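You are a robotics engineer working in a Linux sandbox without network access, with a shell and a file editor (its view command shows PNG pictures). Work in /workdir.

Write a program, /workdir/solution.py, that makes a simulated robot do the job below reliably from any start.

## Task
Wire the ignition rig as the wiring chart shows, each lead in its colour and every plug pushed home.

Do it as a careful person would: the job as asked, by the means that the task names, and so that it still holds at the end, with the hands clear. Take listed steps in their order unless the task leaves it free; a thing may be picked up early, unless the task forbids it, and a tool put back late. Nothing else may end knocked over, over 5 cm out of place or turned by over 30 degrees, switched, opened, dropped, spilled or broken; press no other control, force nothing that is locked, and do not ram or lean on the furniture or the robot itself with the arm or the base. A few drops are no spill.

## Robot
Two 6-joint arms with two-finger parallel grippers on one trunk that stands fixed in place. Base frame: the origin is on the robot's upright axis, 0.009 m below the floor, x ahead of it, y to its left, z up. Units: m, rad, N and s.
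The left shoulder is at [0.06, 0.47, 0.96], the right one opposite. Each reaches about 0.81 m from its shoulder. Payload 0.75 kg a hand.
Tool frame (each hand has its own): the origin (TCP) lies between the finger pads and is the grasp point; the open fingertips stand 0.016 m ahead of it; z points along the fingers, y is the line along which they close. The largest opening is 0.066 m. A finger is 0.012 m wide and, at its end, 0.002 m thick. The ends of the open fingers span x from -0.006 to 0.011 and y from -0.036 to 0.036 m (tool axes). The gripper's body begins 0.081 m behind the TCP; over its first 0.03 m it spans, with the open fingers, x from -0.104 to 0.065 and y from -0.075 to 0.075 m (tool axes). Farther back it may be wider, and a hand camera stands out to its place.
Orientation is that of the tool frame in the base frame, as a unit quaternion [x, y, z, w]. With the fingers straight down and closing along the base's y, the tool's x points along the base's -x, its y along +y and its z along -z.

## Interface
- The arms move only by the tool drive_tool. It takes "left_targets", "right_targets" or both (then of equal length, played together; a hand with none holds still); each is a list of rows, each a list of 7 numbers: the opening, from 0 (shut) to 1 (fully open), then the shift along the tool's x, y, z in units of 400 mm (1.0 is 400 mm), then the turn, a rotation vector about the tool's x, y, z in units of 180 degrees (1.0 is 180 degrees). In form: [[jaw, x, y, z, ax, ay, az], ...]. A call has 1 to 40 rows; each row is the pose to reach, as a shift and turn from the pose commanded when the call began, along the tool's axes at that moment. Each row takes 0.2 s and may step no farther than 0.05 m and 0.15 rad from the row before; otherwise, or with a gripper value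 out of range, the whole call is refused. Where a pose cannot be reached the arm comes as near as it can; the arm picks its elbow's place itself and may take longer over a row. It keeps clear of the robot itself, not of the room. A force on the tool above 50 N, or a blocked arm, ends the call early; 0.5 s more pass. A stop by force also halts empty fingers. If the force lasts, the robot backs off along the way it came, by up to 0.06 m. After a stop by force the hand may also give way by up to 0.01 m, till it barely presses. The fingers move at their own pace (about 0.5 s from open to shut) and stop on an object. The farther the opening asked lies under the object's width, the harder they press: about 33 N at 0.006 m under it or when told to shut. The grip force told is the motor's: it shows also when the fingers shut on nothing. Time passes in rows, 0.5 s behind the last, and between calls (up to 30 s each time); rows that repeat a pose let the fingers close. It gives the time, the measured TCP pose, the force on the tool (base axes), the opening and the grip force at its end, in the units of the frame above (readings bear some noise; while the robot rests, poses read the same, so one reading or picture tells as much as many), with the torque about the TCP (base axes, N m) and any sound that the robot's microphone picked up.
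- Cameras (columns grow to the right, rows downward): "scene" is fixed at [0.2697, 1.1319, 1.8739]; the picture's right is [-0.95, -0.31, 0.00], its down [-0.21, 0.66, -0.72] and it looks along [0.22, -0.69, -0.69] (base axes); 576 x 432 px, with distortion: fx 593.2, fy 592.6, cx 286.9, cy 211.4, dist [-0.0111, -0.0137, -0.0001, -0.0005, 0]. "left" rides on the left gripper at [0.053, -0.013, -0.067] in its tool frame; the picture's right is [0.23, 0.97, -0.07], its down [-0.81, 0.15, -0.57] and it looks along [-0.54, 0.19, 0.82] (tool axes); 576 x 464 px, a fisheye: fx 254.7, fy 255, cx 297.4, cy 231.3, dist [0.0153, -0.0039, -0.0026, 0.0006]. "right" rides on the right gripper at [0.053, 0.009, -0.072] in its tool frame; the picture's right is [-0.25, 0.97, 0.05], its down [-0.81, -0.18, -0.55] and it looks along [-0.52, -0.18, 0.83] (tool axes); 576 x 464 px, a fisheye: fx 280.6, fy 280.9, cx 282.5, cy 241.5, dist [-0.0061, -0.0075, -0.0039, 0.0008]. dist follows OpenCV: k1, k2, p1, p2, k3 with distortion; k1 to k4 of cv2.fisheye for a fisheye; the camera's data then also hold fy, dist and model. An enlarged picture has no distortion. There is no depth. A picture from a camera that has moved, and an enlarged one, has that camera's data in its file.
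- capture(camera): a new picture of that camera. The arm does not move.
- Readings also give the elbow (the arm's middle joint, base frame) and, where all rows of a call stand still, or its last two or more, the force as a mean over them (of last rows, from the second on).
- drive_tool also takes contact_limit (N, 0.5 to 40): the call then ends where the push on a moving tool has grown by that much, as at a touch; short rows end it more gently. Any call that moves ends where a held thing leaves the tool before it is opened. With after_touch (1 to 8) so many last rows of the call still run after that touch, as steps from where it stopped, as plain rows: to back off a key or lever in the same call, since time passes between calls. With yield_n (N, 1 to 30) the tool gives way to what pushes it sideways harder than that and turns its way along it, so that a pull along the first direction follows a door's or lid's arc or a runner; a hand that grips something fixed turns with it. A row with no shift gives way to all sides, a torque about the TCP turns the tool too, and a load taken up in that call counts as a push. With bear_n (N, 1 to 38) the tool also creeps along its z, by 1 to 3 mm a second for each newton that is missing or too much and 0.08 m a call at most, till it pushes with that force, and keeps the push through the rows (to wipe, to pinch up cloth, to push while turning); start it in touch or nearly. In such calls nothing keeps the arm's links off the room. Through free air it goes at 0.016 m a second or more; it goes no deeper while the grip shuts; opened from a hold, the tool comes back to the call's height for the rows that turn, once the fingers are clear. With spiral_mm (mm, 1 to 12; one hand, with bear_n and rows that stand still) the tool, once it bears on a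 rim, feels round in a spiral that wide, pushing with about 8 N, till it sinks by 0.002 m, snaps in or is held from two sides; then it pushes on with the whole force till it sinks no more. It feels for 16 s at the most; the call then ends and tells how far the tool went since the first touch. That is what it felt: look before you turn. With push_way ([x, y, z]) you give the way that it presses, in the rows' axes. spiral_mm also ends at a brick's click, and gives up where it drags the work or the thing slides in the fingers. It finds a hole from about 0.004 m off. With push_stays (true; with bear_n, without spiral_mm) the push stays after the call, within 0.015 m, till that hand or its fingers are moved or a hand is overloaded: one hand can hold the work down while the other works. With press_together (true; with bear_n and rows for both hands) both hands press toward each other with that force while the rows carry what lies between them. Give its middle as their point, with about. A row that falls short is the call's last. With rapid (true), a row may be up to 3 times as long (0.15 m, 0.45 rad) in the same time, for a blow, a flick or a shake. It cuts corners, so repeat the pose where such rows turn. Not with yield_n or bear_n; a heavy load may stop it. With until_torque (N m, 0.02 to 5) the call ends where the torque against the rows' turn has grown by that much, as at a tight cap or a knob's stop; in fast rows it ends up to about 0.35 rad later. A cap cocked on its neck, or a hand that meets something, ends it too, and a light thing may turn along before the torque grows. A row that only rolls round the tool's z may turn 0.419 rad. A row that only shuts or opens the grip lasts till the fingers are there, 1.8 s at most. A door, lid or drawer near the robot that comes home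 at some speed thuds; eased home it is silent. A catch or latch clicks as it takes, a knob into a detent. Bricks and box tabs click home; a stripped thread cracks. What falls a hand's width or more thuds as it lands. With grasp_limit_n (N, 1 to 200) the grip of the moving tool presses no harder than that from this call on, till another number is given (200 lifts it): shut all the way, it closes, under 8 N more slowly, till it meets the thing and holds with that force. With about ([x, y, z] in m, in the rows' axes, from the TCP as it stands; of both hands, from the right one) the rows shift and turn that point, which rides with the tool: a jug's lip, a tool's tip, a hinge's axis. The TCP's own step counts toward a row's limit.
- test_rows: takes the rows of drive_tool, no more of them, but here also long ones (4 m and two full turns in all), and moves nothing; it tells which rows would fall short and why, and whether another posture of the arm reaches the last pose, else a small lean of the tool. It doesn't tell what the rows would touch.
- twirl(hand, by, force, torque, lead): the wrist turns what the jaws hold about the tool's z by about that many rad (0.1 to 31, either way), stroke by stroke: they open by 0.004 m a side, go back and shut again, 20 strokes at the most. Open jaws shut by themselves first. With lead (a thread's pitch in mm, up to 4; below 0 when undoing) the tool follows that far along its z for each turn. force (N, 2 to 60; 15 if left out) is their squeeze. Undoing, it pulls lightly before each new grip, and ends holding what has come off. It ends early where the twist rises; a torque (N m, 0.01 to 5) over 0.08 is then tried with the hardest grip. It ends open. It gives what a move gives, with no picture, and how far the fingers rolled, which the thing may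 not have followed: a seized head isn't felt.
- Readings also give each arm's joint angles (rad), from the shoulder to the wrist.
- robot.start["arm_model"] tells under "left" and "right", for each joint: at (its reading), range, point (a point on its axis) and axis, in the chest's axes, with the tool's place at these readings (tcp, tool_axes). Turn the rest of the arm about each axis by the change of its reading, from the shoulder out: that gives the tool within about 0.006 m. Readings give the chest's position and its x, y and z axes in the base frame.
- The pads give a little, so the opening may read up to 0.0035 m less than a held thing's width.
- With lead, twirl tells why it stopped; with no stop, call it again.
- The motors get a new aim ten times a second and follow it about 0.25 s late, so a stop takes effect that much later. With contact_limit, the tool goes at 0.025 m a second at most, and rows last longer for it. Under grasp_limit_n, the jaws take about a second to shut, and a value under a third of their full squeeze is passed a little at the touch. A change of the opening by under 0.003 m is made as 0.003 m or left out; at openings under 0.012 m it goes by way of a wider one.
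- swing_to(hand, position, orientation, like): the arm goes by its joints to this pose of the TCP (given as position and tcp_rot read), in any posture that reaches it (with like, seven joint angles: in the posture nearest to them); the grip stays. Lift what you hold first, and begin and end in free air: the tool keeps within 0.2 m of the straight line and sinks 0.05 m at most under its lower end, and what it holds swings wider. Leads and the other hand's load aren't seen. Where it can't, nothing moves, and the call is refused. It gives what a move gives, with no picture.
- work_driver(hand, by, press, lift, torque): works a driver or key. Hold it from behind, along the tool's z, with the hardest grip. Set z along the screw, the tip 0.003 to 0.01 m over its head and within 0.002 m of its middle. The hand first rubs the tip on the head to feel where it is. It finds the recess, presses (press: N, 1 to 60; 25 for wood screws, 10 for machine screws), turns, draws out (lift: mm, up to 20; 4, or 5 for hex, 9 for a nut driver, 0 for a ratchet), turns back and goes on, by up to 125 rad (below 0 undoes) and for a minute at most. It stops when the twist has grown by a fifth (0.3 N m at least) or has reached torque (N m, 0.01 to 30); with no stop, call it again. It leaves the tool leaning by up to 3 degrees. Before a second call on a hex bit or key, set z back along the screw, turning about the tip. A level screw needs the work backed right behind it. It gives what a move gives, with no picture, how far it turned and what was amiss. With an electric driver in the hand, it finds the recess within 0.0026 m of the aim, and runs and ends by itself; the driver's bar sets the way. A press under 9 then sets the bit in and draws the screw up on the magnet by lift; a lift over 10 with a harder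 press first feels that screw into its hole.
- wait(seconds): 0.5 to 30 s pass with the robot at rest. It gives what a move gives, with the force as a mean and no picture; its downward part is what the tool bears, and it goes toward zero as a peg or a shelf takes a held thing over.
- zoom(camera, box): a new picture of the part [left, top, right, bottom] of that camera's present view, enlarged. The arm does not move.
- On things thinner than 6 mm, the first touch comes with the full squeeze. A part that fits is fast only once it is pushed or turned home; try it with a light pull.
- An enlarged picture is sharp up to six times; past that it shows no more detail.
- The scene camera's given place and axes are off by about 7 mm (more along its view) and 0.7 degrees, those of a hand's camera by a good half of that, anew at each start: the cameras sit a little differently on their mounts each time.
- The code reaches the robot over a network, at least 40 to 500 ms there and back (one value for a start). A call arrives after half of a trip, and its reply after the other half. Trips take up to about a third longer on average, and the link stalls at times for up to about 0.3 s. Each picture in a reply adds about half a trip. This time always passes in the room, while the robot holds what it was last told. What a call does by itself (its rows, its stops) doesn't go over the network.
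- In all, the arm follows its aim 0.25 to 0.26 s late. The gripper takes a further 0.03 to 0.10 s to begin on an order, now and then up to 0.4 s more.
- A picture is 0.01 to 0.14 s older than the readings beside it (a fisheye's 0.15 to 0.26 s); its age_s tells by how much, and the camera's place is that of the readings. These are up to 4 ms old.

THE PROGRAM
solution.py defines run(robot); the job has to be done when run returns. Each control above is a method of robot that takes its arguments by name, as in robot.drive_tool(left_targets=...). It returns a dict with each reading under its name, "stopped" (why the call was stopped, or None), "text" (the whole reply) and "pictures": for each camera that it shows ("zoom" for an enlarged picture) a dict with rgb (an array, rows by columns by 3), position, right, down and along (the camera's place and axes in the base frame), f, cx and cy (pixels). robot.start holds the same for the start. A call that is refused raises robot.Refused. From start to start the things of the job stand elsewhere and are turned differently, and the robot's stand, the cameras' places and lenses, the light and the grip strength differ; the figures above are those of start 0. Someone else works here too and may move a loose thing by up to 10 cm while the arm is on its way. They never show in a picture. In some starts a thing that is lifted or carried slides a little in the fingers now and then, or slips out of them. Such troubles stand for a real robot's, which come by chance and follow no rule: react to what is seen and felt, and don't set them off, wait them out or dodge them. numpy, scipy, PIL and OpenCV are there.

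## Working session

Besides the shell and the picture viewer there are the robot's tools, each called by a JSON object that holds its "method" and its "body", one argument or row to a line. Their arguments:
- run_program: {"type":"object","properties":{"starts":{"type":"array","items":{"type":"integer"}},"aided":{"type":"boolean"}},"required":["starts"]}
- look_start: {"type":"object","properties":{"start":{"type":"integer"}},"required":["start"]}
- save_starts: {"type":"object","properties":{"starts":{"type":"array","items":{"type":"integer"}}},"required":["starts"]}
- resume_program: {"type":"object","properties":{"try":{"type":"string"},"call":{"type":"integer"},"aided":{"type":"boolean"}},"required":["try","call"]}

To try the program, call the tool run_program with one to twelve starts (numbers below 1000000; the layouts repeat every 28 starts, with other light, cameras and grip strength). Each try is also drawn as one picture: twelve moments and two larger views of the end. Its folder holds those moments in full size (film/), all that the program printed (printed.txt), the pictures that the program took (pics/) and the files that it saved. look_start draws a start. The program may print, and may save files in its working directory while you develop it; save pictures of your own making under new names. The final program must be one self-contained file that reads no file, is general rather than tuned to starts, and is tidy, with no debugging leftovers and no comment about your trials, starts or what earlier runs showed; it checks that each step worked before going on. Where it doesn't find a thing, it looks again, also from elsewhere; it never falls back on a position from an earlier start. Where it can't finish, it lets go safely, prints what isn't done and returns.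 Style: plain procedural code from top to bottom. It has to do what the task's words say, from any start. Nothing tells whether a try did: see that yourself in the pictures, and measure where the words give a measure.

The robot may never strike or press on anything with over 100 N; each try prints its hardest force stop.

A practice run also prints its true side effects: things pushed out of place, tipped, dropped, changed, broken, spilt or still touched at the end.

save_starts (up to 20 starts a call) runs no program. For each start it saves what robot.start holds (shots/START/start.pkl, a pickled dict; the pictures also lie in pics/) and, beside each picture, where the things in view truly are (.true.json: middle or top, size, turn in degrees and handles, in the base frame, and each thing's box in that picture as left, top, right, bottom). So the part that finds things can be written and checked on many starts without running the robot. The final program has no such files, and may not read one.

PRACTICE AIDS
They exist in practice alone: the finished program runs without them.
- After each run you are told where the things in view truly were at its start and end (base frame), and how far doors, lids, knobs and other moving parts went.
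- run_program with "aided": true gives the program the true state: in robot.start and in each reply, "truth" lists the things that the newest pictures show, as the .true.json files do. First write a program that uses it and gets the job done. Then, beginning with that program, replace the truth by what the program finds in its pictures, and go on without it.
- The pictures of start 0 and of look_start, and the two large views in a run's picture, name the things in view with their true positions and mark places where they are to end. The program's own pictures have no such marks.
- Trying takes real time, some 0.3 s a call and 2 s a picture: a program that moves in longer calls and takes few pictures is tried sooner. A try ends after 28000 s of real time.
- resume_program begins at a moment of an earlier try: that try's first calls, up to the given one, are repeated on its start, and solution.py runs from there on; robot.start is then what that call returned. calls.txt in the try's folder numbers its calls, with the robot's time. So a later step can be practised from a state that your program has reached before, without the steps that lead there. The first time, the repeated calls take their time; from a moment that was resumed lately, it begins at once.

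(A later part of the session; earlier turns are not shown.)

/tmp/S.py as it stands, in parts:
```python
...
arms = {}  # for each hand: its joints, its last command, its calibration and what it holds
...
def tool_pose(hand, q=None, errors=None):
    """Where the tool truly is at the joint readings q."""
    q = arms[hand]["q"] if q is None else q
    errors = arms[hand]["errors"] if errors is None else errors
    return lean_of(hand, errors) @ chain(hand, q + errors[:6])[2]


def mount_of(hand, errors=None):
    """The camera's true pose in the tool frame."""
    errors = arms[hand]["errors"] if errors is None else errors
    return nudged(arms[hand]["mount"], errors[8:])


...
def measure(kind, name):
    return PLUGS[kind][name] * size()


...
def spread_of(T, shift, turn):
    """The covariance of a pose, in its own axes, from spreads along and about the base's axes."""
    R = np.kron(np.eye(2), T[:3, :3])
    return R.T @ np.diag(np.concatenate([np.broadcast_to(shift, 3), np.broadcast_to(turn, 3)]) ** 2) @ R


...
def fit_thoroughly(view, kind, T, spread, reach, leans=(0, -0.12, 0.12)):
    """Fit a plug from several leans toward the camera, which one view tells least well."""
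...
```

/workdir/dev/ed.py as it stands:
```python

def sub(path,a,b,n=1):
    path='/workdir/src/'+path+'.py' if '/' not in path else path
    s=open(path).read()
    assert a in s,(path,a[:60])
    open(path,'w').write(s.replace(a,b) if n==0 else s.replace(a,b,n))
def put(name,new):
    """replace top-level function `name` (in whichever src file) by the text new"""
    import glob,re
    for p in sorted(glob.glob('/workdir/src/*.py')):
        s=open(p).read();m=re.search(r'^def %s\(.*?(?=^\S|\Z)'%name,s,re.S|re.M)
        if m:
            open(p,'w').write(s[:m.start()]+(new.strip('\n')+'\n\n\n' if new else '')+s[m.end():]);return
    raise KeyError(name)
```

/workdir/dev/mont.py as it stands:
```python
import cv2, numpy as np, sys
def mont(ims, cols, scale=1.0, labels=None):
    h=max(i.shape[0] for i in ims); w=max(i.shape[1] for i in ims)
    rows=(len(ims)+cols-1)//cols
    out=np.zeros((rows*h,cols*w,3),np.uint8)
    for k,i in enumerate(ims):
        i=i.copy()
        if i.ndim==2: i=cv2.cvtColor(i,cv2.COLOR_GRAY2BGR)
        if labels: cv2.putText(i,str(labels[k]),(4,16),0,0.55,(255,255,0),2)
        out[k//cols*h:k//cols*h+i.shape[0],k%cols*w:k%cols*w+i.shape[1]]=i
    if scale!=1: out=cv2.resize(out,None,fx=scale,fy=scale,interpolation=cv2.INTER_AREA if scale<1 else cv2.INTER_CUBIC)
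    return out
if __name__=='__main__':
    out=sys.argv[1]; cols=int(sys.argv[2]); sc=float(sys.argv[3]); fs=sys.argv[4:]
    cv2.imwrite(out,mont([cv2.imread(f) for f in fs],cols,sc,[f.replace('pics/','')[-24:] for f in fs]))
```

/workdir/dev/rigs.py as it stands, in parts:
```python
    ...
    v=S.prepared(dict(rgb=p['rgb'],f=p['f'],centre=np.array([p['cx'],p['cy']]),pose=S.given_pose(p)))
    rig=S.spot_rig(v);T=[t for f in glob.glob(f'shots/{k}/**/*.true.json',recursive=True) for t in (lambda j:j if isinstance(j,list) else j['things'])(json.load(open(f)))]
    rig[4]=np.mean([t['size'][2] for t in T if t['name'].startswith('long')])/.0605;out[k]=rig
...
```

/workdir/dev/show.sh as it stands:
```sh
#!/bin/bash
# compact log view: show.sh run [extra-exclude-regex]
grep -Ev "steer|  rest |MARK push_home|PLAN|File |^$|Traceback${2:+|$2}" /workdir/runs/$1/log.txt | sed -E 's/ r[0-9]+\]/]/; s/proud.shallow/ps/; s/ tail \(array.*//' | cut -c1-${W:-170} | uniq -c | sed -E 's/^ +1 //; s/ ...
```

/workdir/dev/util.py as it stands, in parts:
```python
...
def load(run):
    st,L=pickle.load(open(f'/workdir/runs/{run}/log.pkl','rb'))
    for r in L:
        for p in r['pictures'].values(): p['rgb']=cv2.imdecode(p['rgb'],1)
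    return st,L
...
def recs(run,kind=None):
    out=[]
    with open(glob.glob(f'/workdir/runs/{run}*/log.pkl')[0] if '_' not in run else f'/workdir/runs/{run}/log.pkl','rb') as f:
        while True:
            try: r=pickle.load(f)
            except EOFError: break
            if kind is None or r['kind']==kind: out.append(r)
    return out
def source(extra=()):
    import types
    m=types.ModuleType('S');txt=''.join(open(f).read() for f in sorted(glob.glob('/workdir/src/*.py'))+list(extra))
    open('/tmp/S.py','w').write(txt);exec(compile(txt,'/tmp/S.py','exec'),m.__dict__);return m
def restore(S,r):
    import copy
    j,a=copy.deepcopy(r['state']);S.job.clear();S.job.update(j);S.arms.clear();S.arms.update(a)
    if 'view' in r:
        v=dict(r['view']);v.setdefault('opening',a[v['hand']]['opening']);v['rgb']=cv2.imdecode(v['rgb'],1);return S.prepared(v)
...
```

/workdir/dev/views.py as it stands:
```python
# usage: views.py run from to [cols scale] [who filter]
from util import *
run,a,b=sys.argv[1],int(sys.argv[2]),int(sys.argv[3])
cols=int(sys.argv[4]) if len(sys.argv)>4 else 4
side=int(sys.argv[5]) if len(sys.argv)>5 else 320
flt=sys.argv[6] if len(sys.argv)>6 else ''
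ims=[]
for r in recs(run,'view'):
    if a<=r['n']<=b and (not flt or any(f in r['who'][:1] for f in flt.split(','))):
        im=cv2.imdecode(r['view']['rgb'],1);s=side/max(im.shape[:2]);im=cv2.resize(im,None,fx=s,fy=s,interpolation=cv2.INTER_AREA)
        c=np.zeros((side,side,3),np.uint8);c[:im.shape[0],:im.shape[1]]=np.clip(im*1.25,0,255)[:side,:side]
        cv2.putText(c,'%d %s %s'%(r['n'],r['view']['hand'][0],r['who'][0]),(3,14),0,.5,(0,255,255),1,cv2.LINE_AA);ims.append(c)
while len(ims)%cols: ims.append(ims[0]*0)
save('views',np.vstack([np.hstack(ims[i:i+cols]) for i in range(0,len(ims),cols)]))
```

View /workdir/v/m.png

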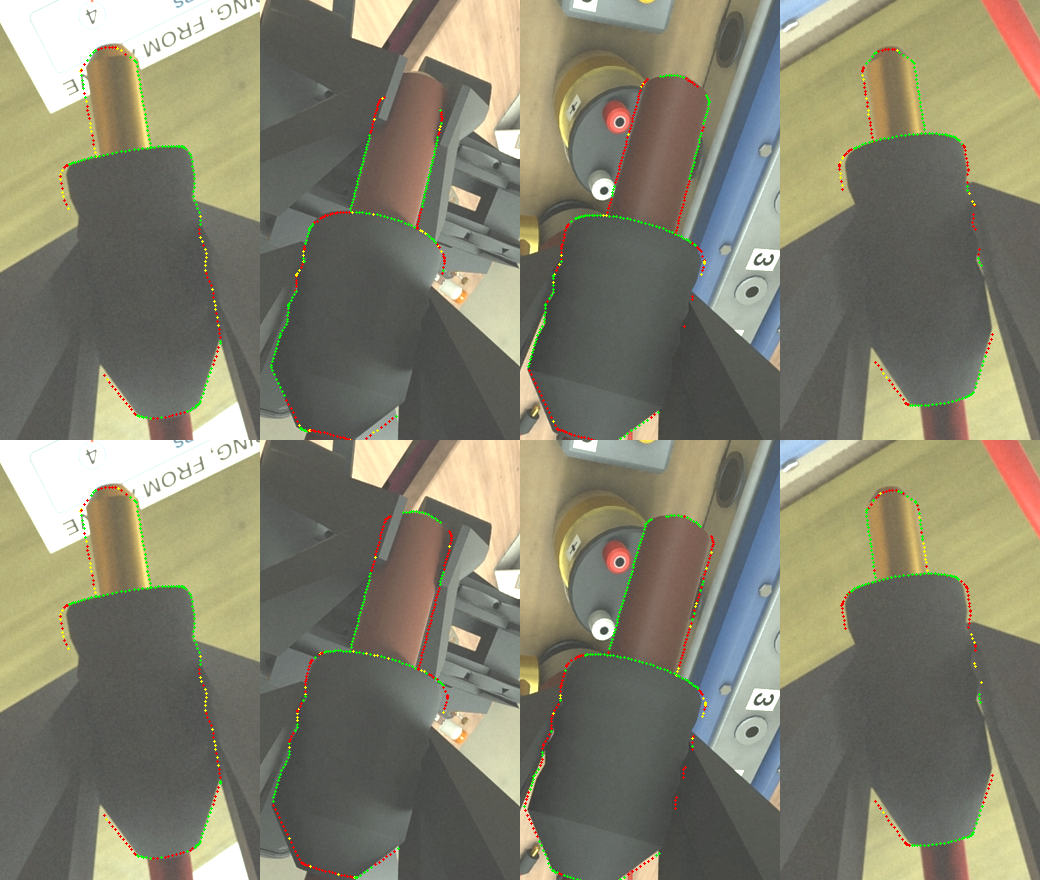

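```bash
cd /workdir/dev && cat > t.py <<'EOF'
from util import *
import time
S=source()
for run,pairs in (('021_start18',((117,121),(101,140),(286,291),(181,182))),('020_start0',((122,123),(97,98),(59,60))),('020_start7',((63,64),(81,81)))):
  V={r['n']:r for r in recs(run,'view')};N=sorted(V)
  F={r['n']:r['reply'] for r in recs(run,'call')}
  for n,m in pairs:
    r=V[n];v=restore(S,r);h=v['hand'];tool=S.tool_pose(h);H=S.arms[h]['holds'];kind=H['kind'];P=V[m]['state'][1][h]['holds']['pose']
    f=F[max(k for k in F if k<n)]
    print(run,n,kind,'force',f[h+'_finger_force'],'open/w %.3f'%(v['opening']/2/S.measure(kind,'radius')),end=': ')
    for s in (.9,.91,.92,.93,.94,.95,.96,.98):
        w=dict(v,pose=tool@np.diag([1,1/s,1,1])@S.mount_of(h))
        T,fit=S.fit_thoroughly(w,kind,tool@P,S.spread_of(P,(0.005, 0.001, 0.005), (0.03, 0.2, 0.03)),.003)
        Q=np.linalg.inv(tool)@T
        print('%.2f'%fit+(' (%.1f %.1f %.1f %.1f)'%(*Q[:3,3]*1000,np.degrees(np.arctan2(Q[0,2],Q[2,2])))if s==.94 else ''),end=' ')
    print('ref',P[:3,3].round(4)*1000)
EOF
python3 t.py
```

```text
021_start18 117 short force 20.6 open/w 0.817: 0.60 0.63 0.72 0.77 0.79 (33.8 0.8 16.3 65.2) 0.80 0.68 0.54 ref [33.7  0.7 16.5]
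021_start18 101 long force 21.1 open/w 0.904: 0.61 0.59 0.67 0.80 0.90 (36.0 -0.3 34.5 47.9) 0.86 0.77 0.66 ref [37.1 -0.1 33.2]
021_start18 286 short force 20.8 open/w 0.870: 0.64 0.70 0.84 0.85 0.88 (29.5 0.2 21.9 56.3) 0.80 0.71 0.60 ref [29.8  0.2 21.6]
021_start18 181 long force 20.9 open/w 0.847: 0.55 0.72 0.85 0.96 0.97 (44.3 -0.6 21.1 72.3) 0.96 0.90 0.77 ref [42.3  0.  25.2]
020_start0 122 long force 32.9 open/w 0.867: 0.62 0.67 0.76 0.91 0.94 (35.9 0.7 35.5 45.9) 0.94 0.84 0.74 ref [32.5  1.6 40.3]
020_start0 97 short force 33.3 open/w 0.776: 0.70 0.77 0.84 0.91 0.97 (29.7 -1.5 21.8 47.6) 0.97 0.92 0.73 ref [29.6 -1.6 21.9]
020_start0 59 long force 33.1 open/w 0.828: 0.81 0.83 0.86 0.91 0.91 (41.5 -0.3 14.5 81.2) 0.89 0.85 0.71 ref [39.3  0.5 19.5]
020_start7 63 short force 23.7 open/w 0.826: 0.78 0.81 0.88 0.90 0.90 (27.8 -0.7 7.6 91.5) 0.88 0.86 0.82 ref [25.9 -0.  13.3]
020_start7 81 long force 24.2 open/w 0.840: 0.57 0.59 0.62 0.66 0.78 (33.7 0.2 34.8 45.8) 0.82 0.82 0.70 ref [33.8  1.7 35.1]
```

```bash
cd /workdir
cd dev && cat > t.py <<'EOF'
from util import *
import json
ims=[]
for s in list(range(32))+[56,57,84,85]:
    f=glob.glob(f'/workdir/shots/{s}/pics/*scene.true.json')[0];J=json.load(open(f));J=J if isinstance(J,list) else J.get('things',J)
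    im=cv2.imread(f.replace('.true.json','.png'))
    L=[t for t in J if t['name'].endswith(('lead','wire'))]
    z0=min(t['middle'][2] for t in L if 'lead' in t['name'])
    up=[t for t in L if t['middle'][2]-z0>(0.0015 if 'lead' in t['name'] else 0.0005)]
    print(s,len(L),[(t['name'][:3],round((t['middle'][2]-z0)*1000),round(t['middle'][1],1)) for t in up],end=' | ')
    if up:
        b=up[0]['box'];c=(np.array(b[:2])+b[2:])/2
        p=cv2.resize(cv2.getRectSubPix(im,(130,130),tuple(map(float,c))),(260,260),interpolation=cv2.INTER_CUBIC);cv2.putText(p,str(s),(3,20),0,.7,(255,255,255),2);ims.append(p)
while len(ims)%6: ims.append(ims[0]*0)
cv2.imwrite('../v/m.png',np.clip(np.vstack([np.hstack(ims[i:i+6]) for i in range(0,len(ims),6)])*1.3,0,255).astype(np.uint8))
EOF
python3 t.py
```

```text
Traceback (most recent call last):
  File "/workdir/dev/t.py", line 8, in <module>
    z0=min(t['middle'][2] for t in L if 'lead' in t['name'])
  File "/workdir/dev/t.py", line 8, in <genexpr>
    z0=min(t['middle'][2] for t in L if 'lead' in t['name'])
           ~^^^^^^^^^^
KeyError: 'middle'
```

View /workdir/v/m.png

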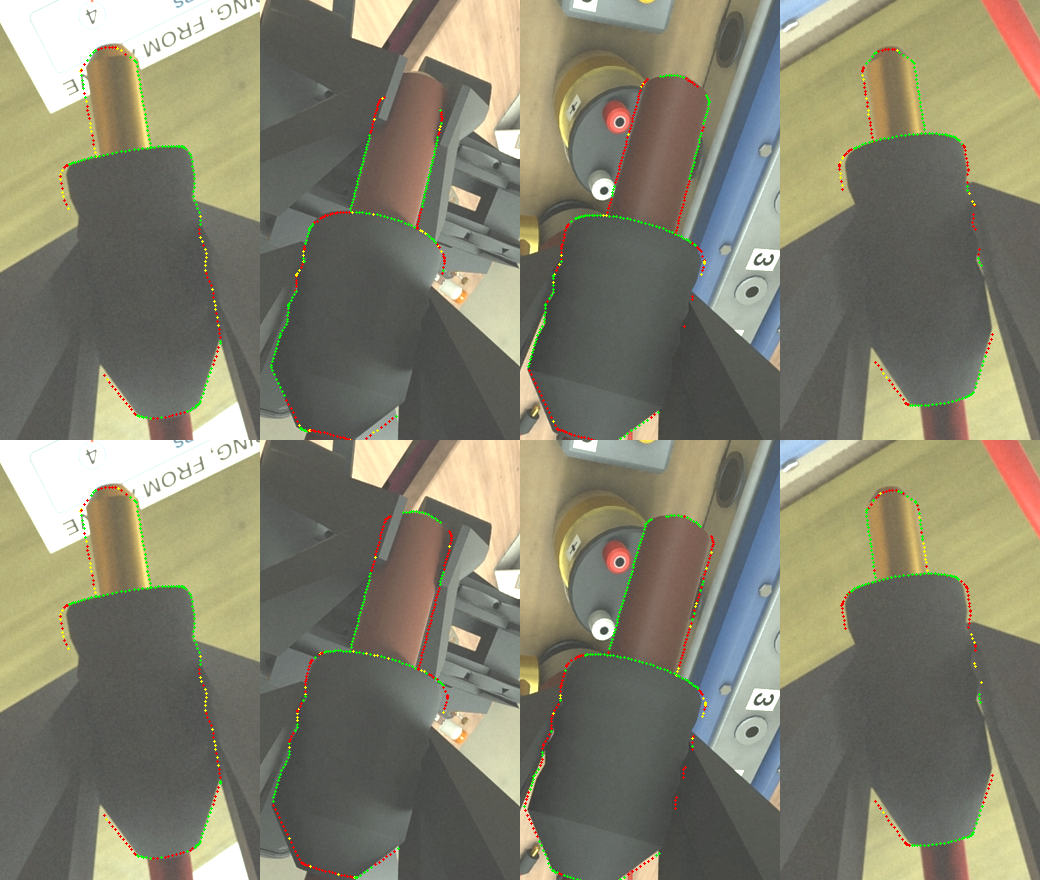

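```bash
cd /workdir/dev && python3 -c "
import json;J=json.load(open('/workdir/shots/0/pics/000_scene.true.json'));J=J if isinstance(J,list) else J['things'];print([t for t in J if 'lead' in t['name']][0]); print([t['name'] for t in J])"
```

```text
{'name': 'red plug lead', 'centre': [0.648, 0.386, 0.756], 'corners': [[0.674, 0.303, 0.76], [0.663, 0.452, 0.759], [0.625, 0.452, 0.758], [0.636, 0.304, 0.757]], 'top_z': 0.76, 'box': [209, 284, 248, 342]}
['red plug lead', 'short black plug', 'long black plug', 'red plug lead', 'short black plug', 'long black plug', 'red plug lead', 'short black plug', 'long black plug', 'red plug lead', 'short black plug', 'long black plug', 'blue coil lead', 'short black plug', 'short black plug', 'yellow wire']
```

```bash
cd /workdir/dev && sed -i "s/'middle'/'centre'/g" t.py && python3 t.py
```

```text
0 6 [('red', 2, 0.4), ('red', 2, 0.4)] | 1 6 [('red', 5, 0.5), ('red', 4, -0.3)] | 2 6 [] | 3 6 [] | 4 6 [] | 5 6 [('red', 6, 0.3), ('red', 2, -0.4), ('red', 3, -0.4)] | 6 6 [('red', 5, -0.3)] | 7 6 [('red', 7, 0.3), ('red', 2, -0.4)] | 8 6 [('red', 2, 0.3), ('red', 2, 0.3), ('red', 2, -0.5), ('red', 2, -0.5)] | 9 6 [('red', 2, 0.3)] | 10 6 [('red', 6, -0.5), ('red', 5, -0.5)] | 11 6 [('red', 2, 0.2)] | 12 6 [('red', 4, -0.4), ('red', 6, -0.4)] | 13 6 [('yel', 2, 0.3)] | 14 6 [('red', 3, 0.4)] | 15 6 [('red', 2, 0.4), ('red', 9, 0.4), ('red', 2, -0.3)] | 16 6 [] | 17 6 [] | 18 6 [] | 19 6 [] | 20 6 [] | 21 6 [] | 22 6 [('red', 3, -0.2)] | 23 6 [('yel', 1, 0.4)] | 24 6 [] | 25 6 [('red', 5, -0.4), ('yel', 3, 0.2)] | 26 6 [] | 27 6 [('red', 3, 0.3)] | 28 6 [('red', 2, 0.4), ('red', 2, 0.4)] | 29 6 [('red', 6, 0.5), ('red', 4, -0.3)] | 30 6 [] | 31 6 [] | 56 6 [('red', 2, 0.4), ('red', 2, 0.4)] | 57 6 [('red', 6, 0.5), ('red', 4, -0.3)]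 | 84 6 [('red', 2, 0.4), ('red', 2, 0.4)] | 85 6 [('red', 6, 0.5), ('red', 4, -0.3)] | 
```

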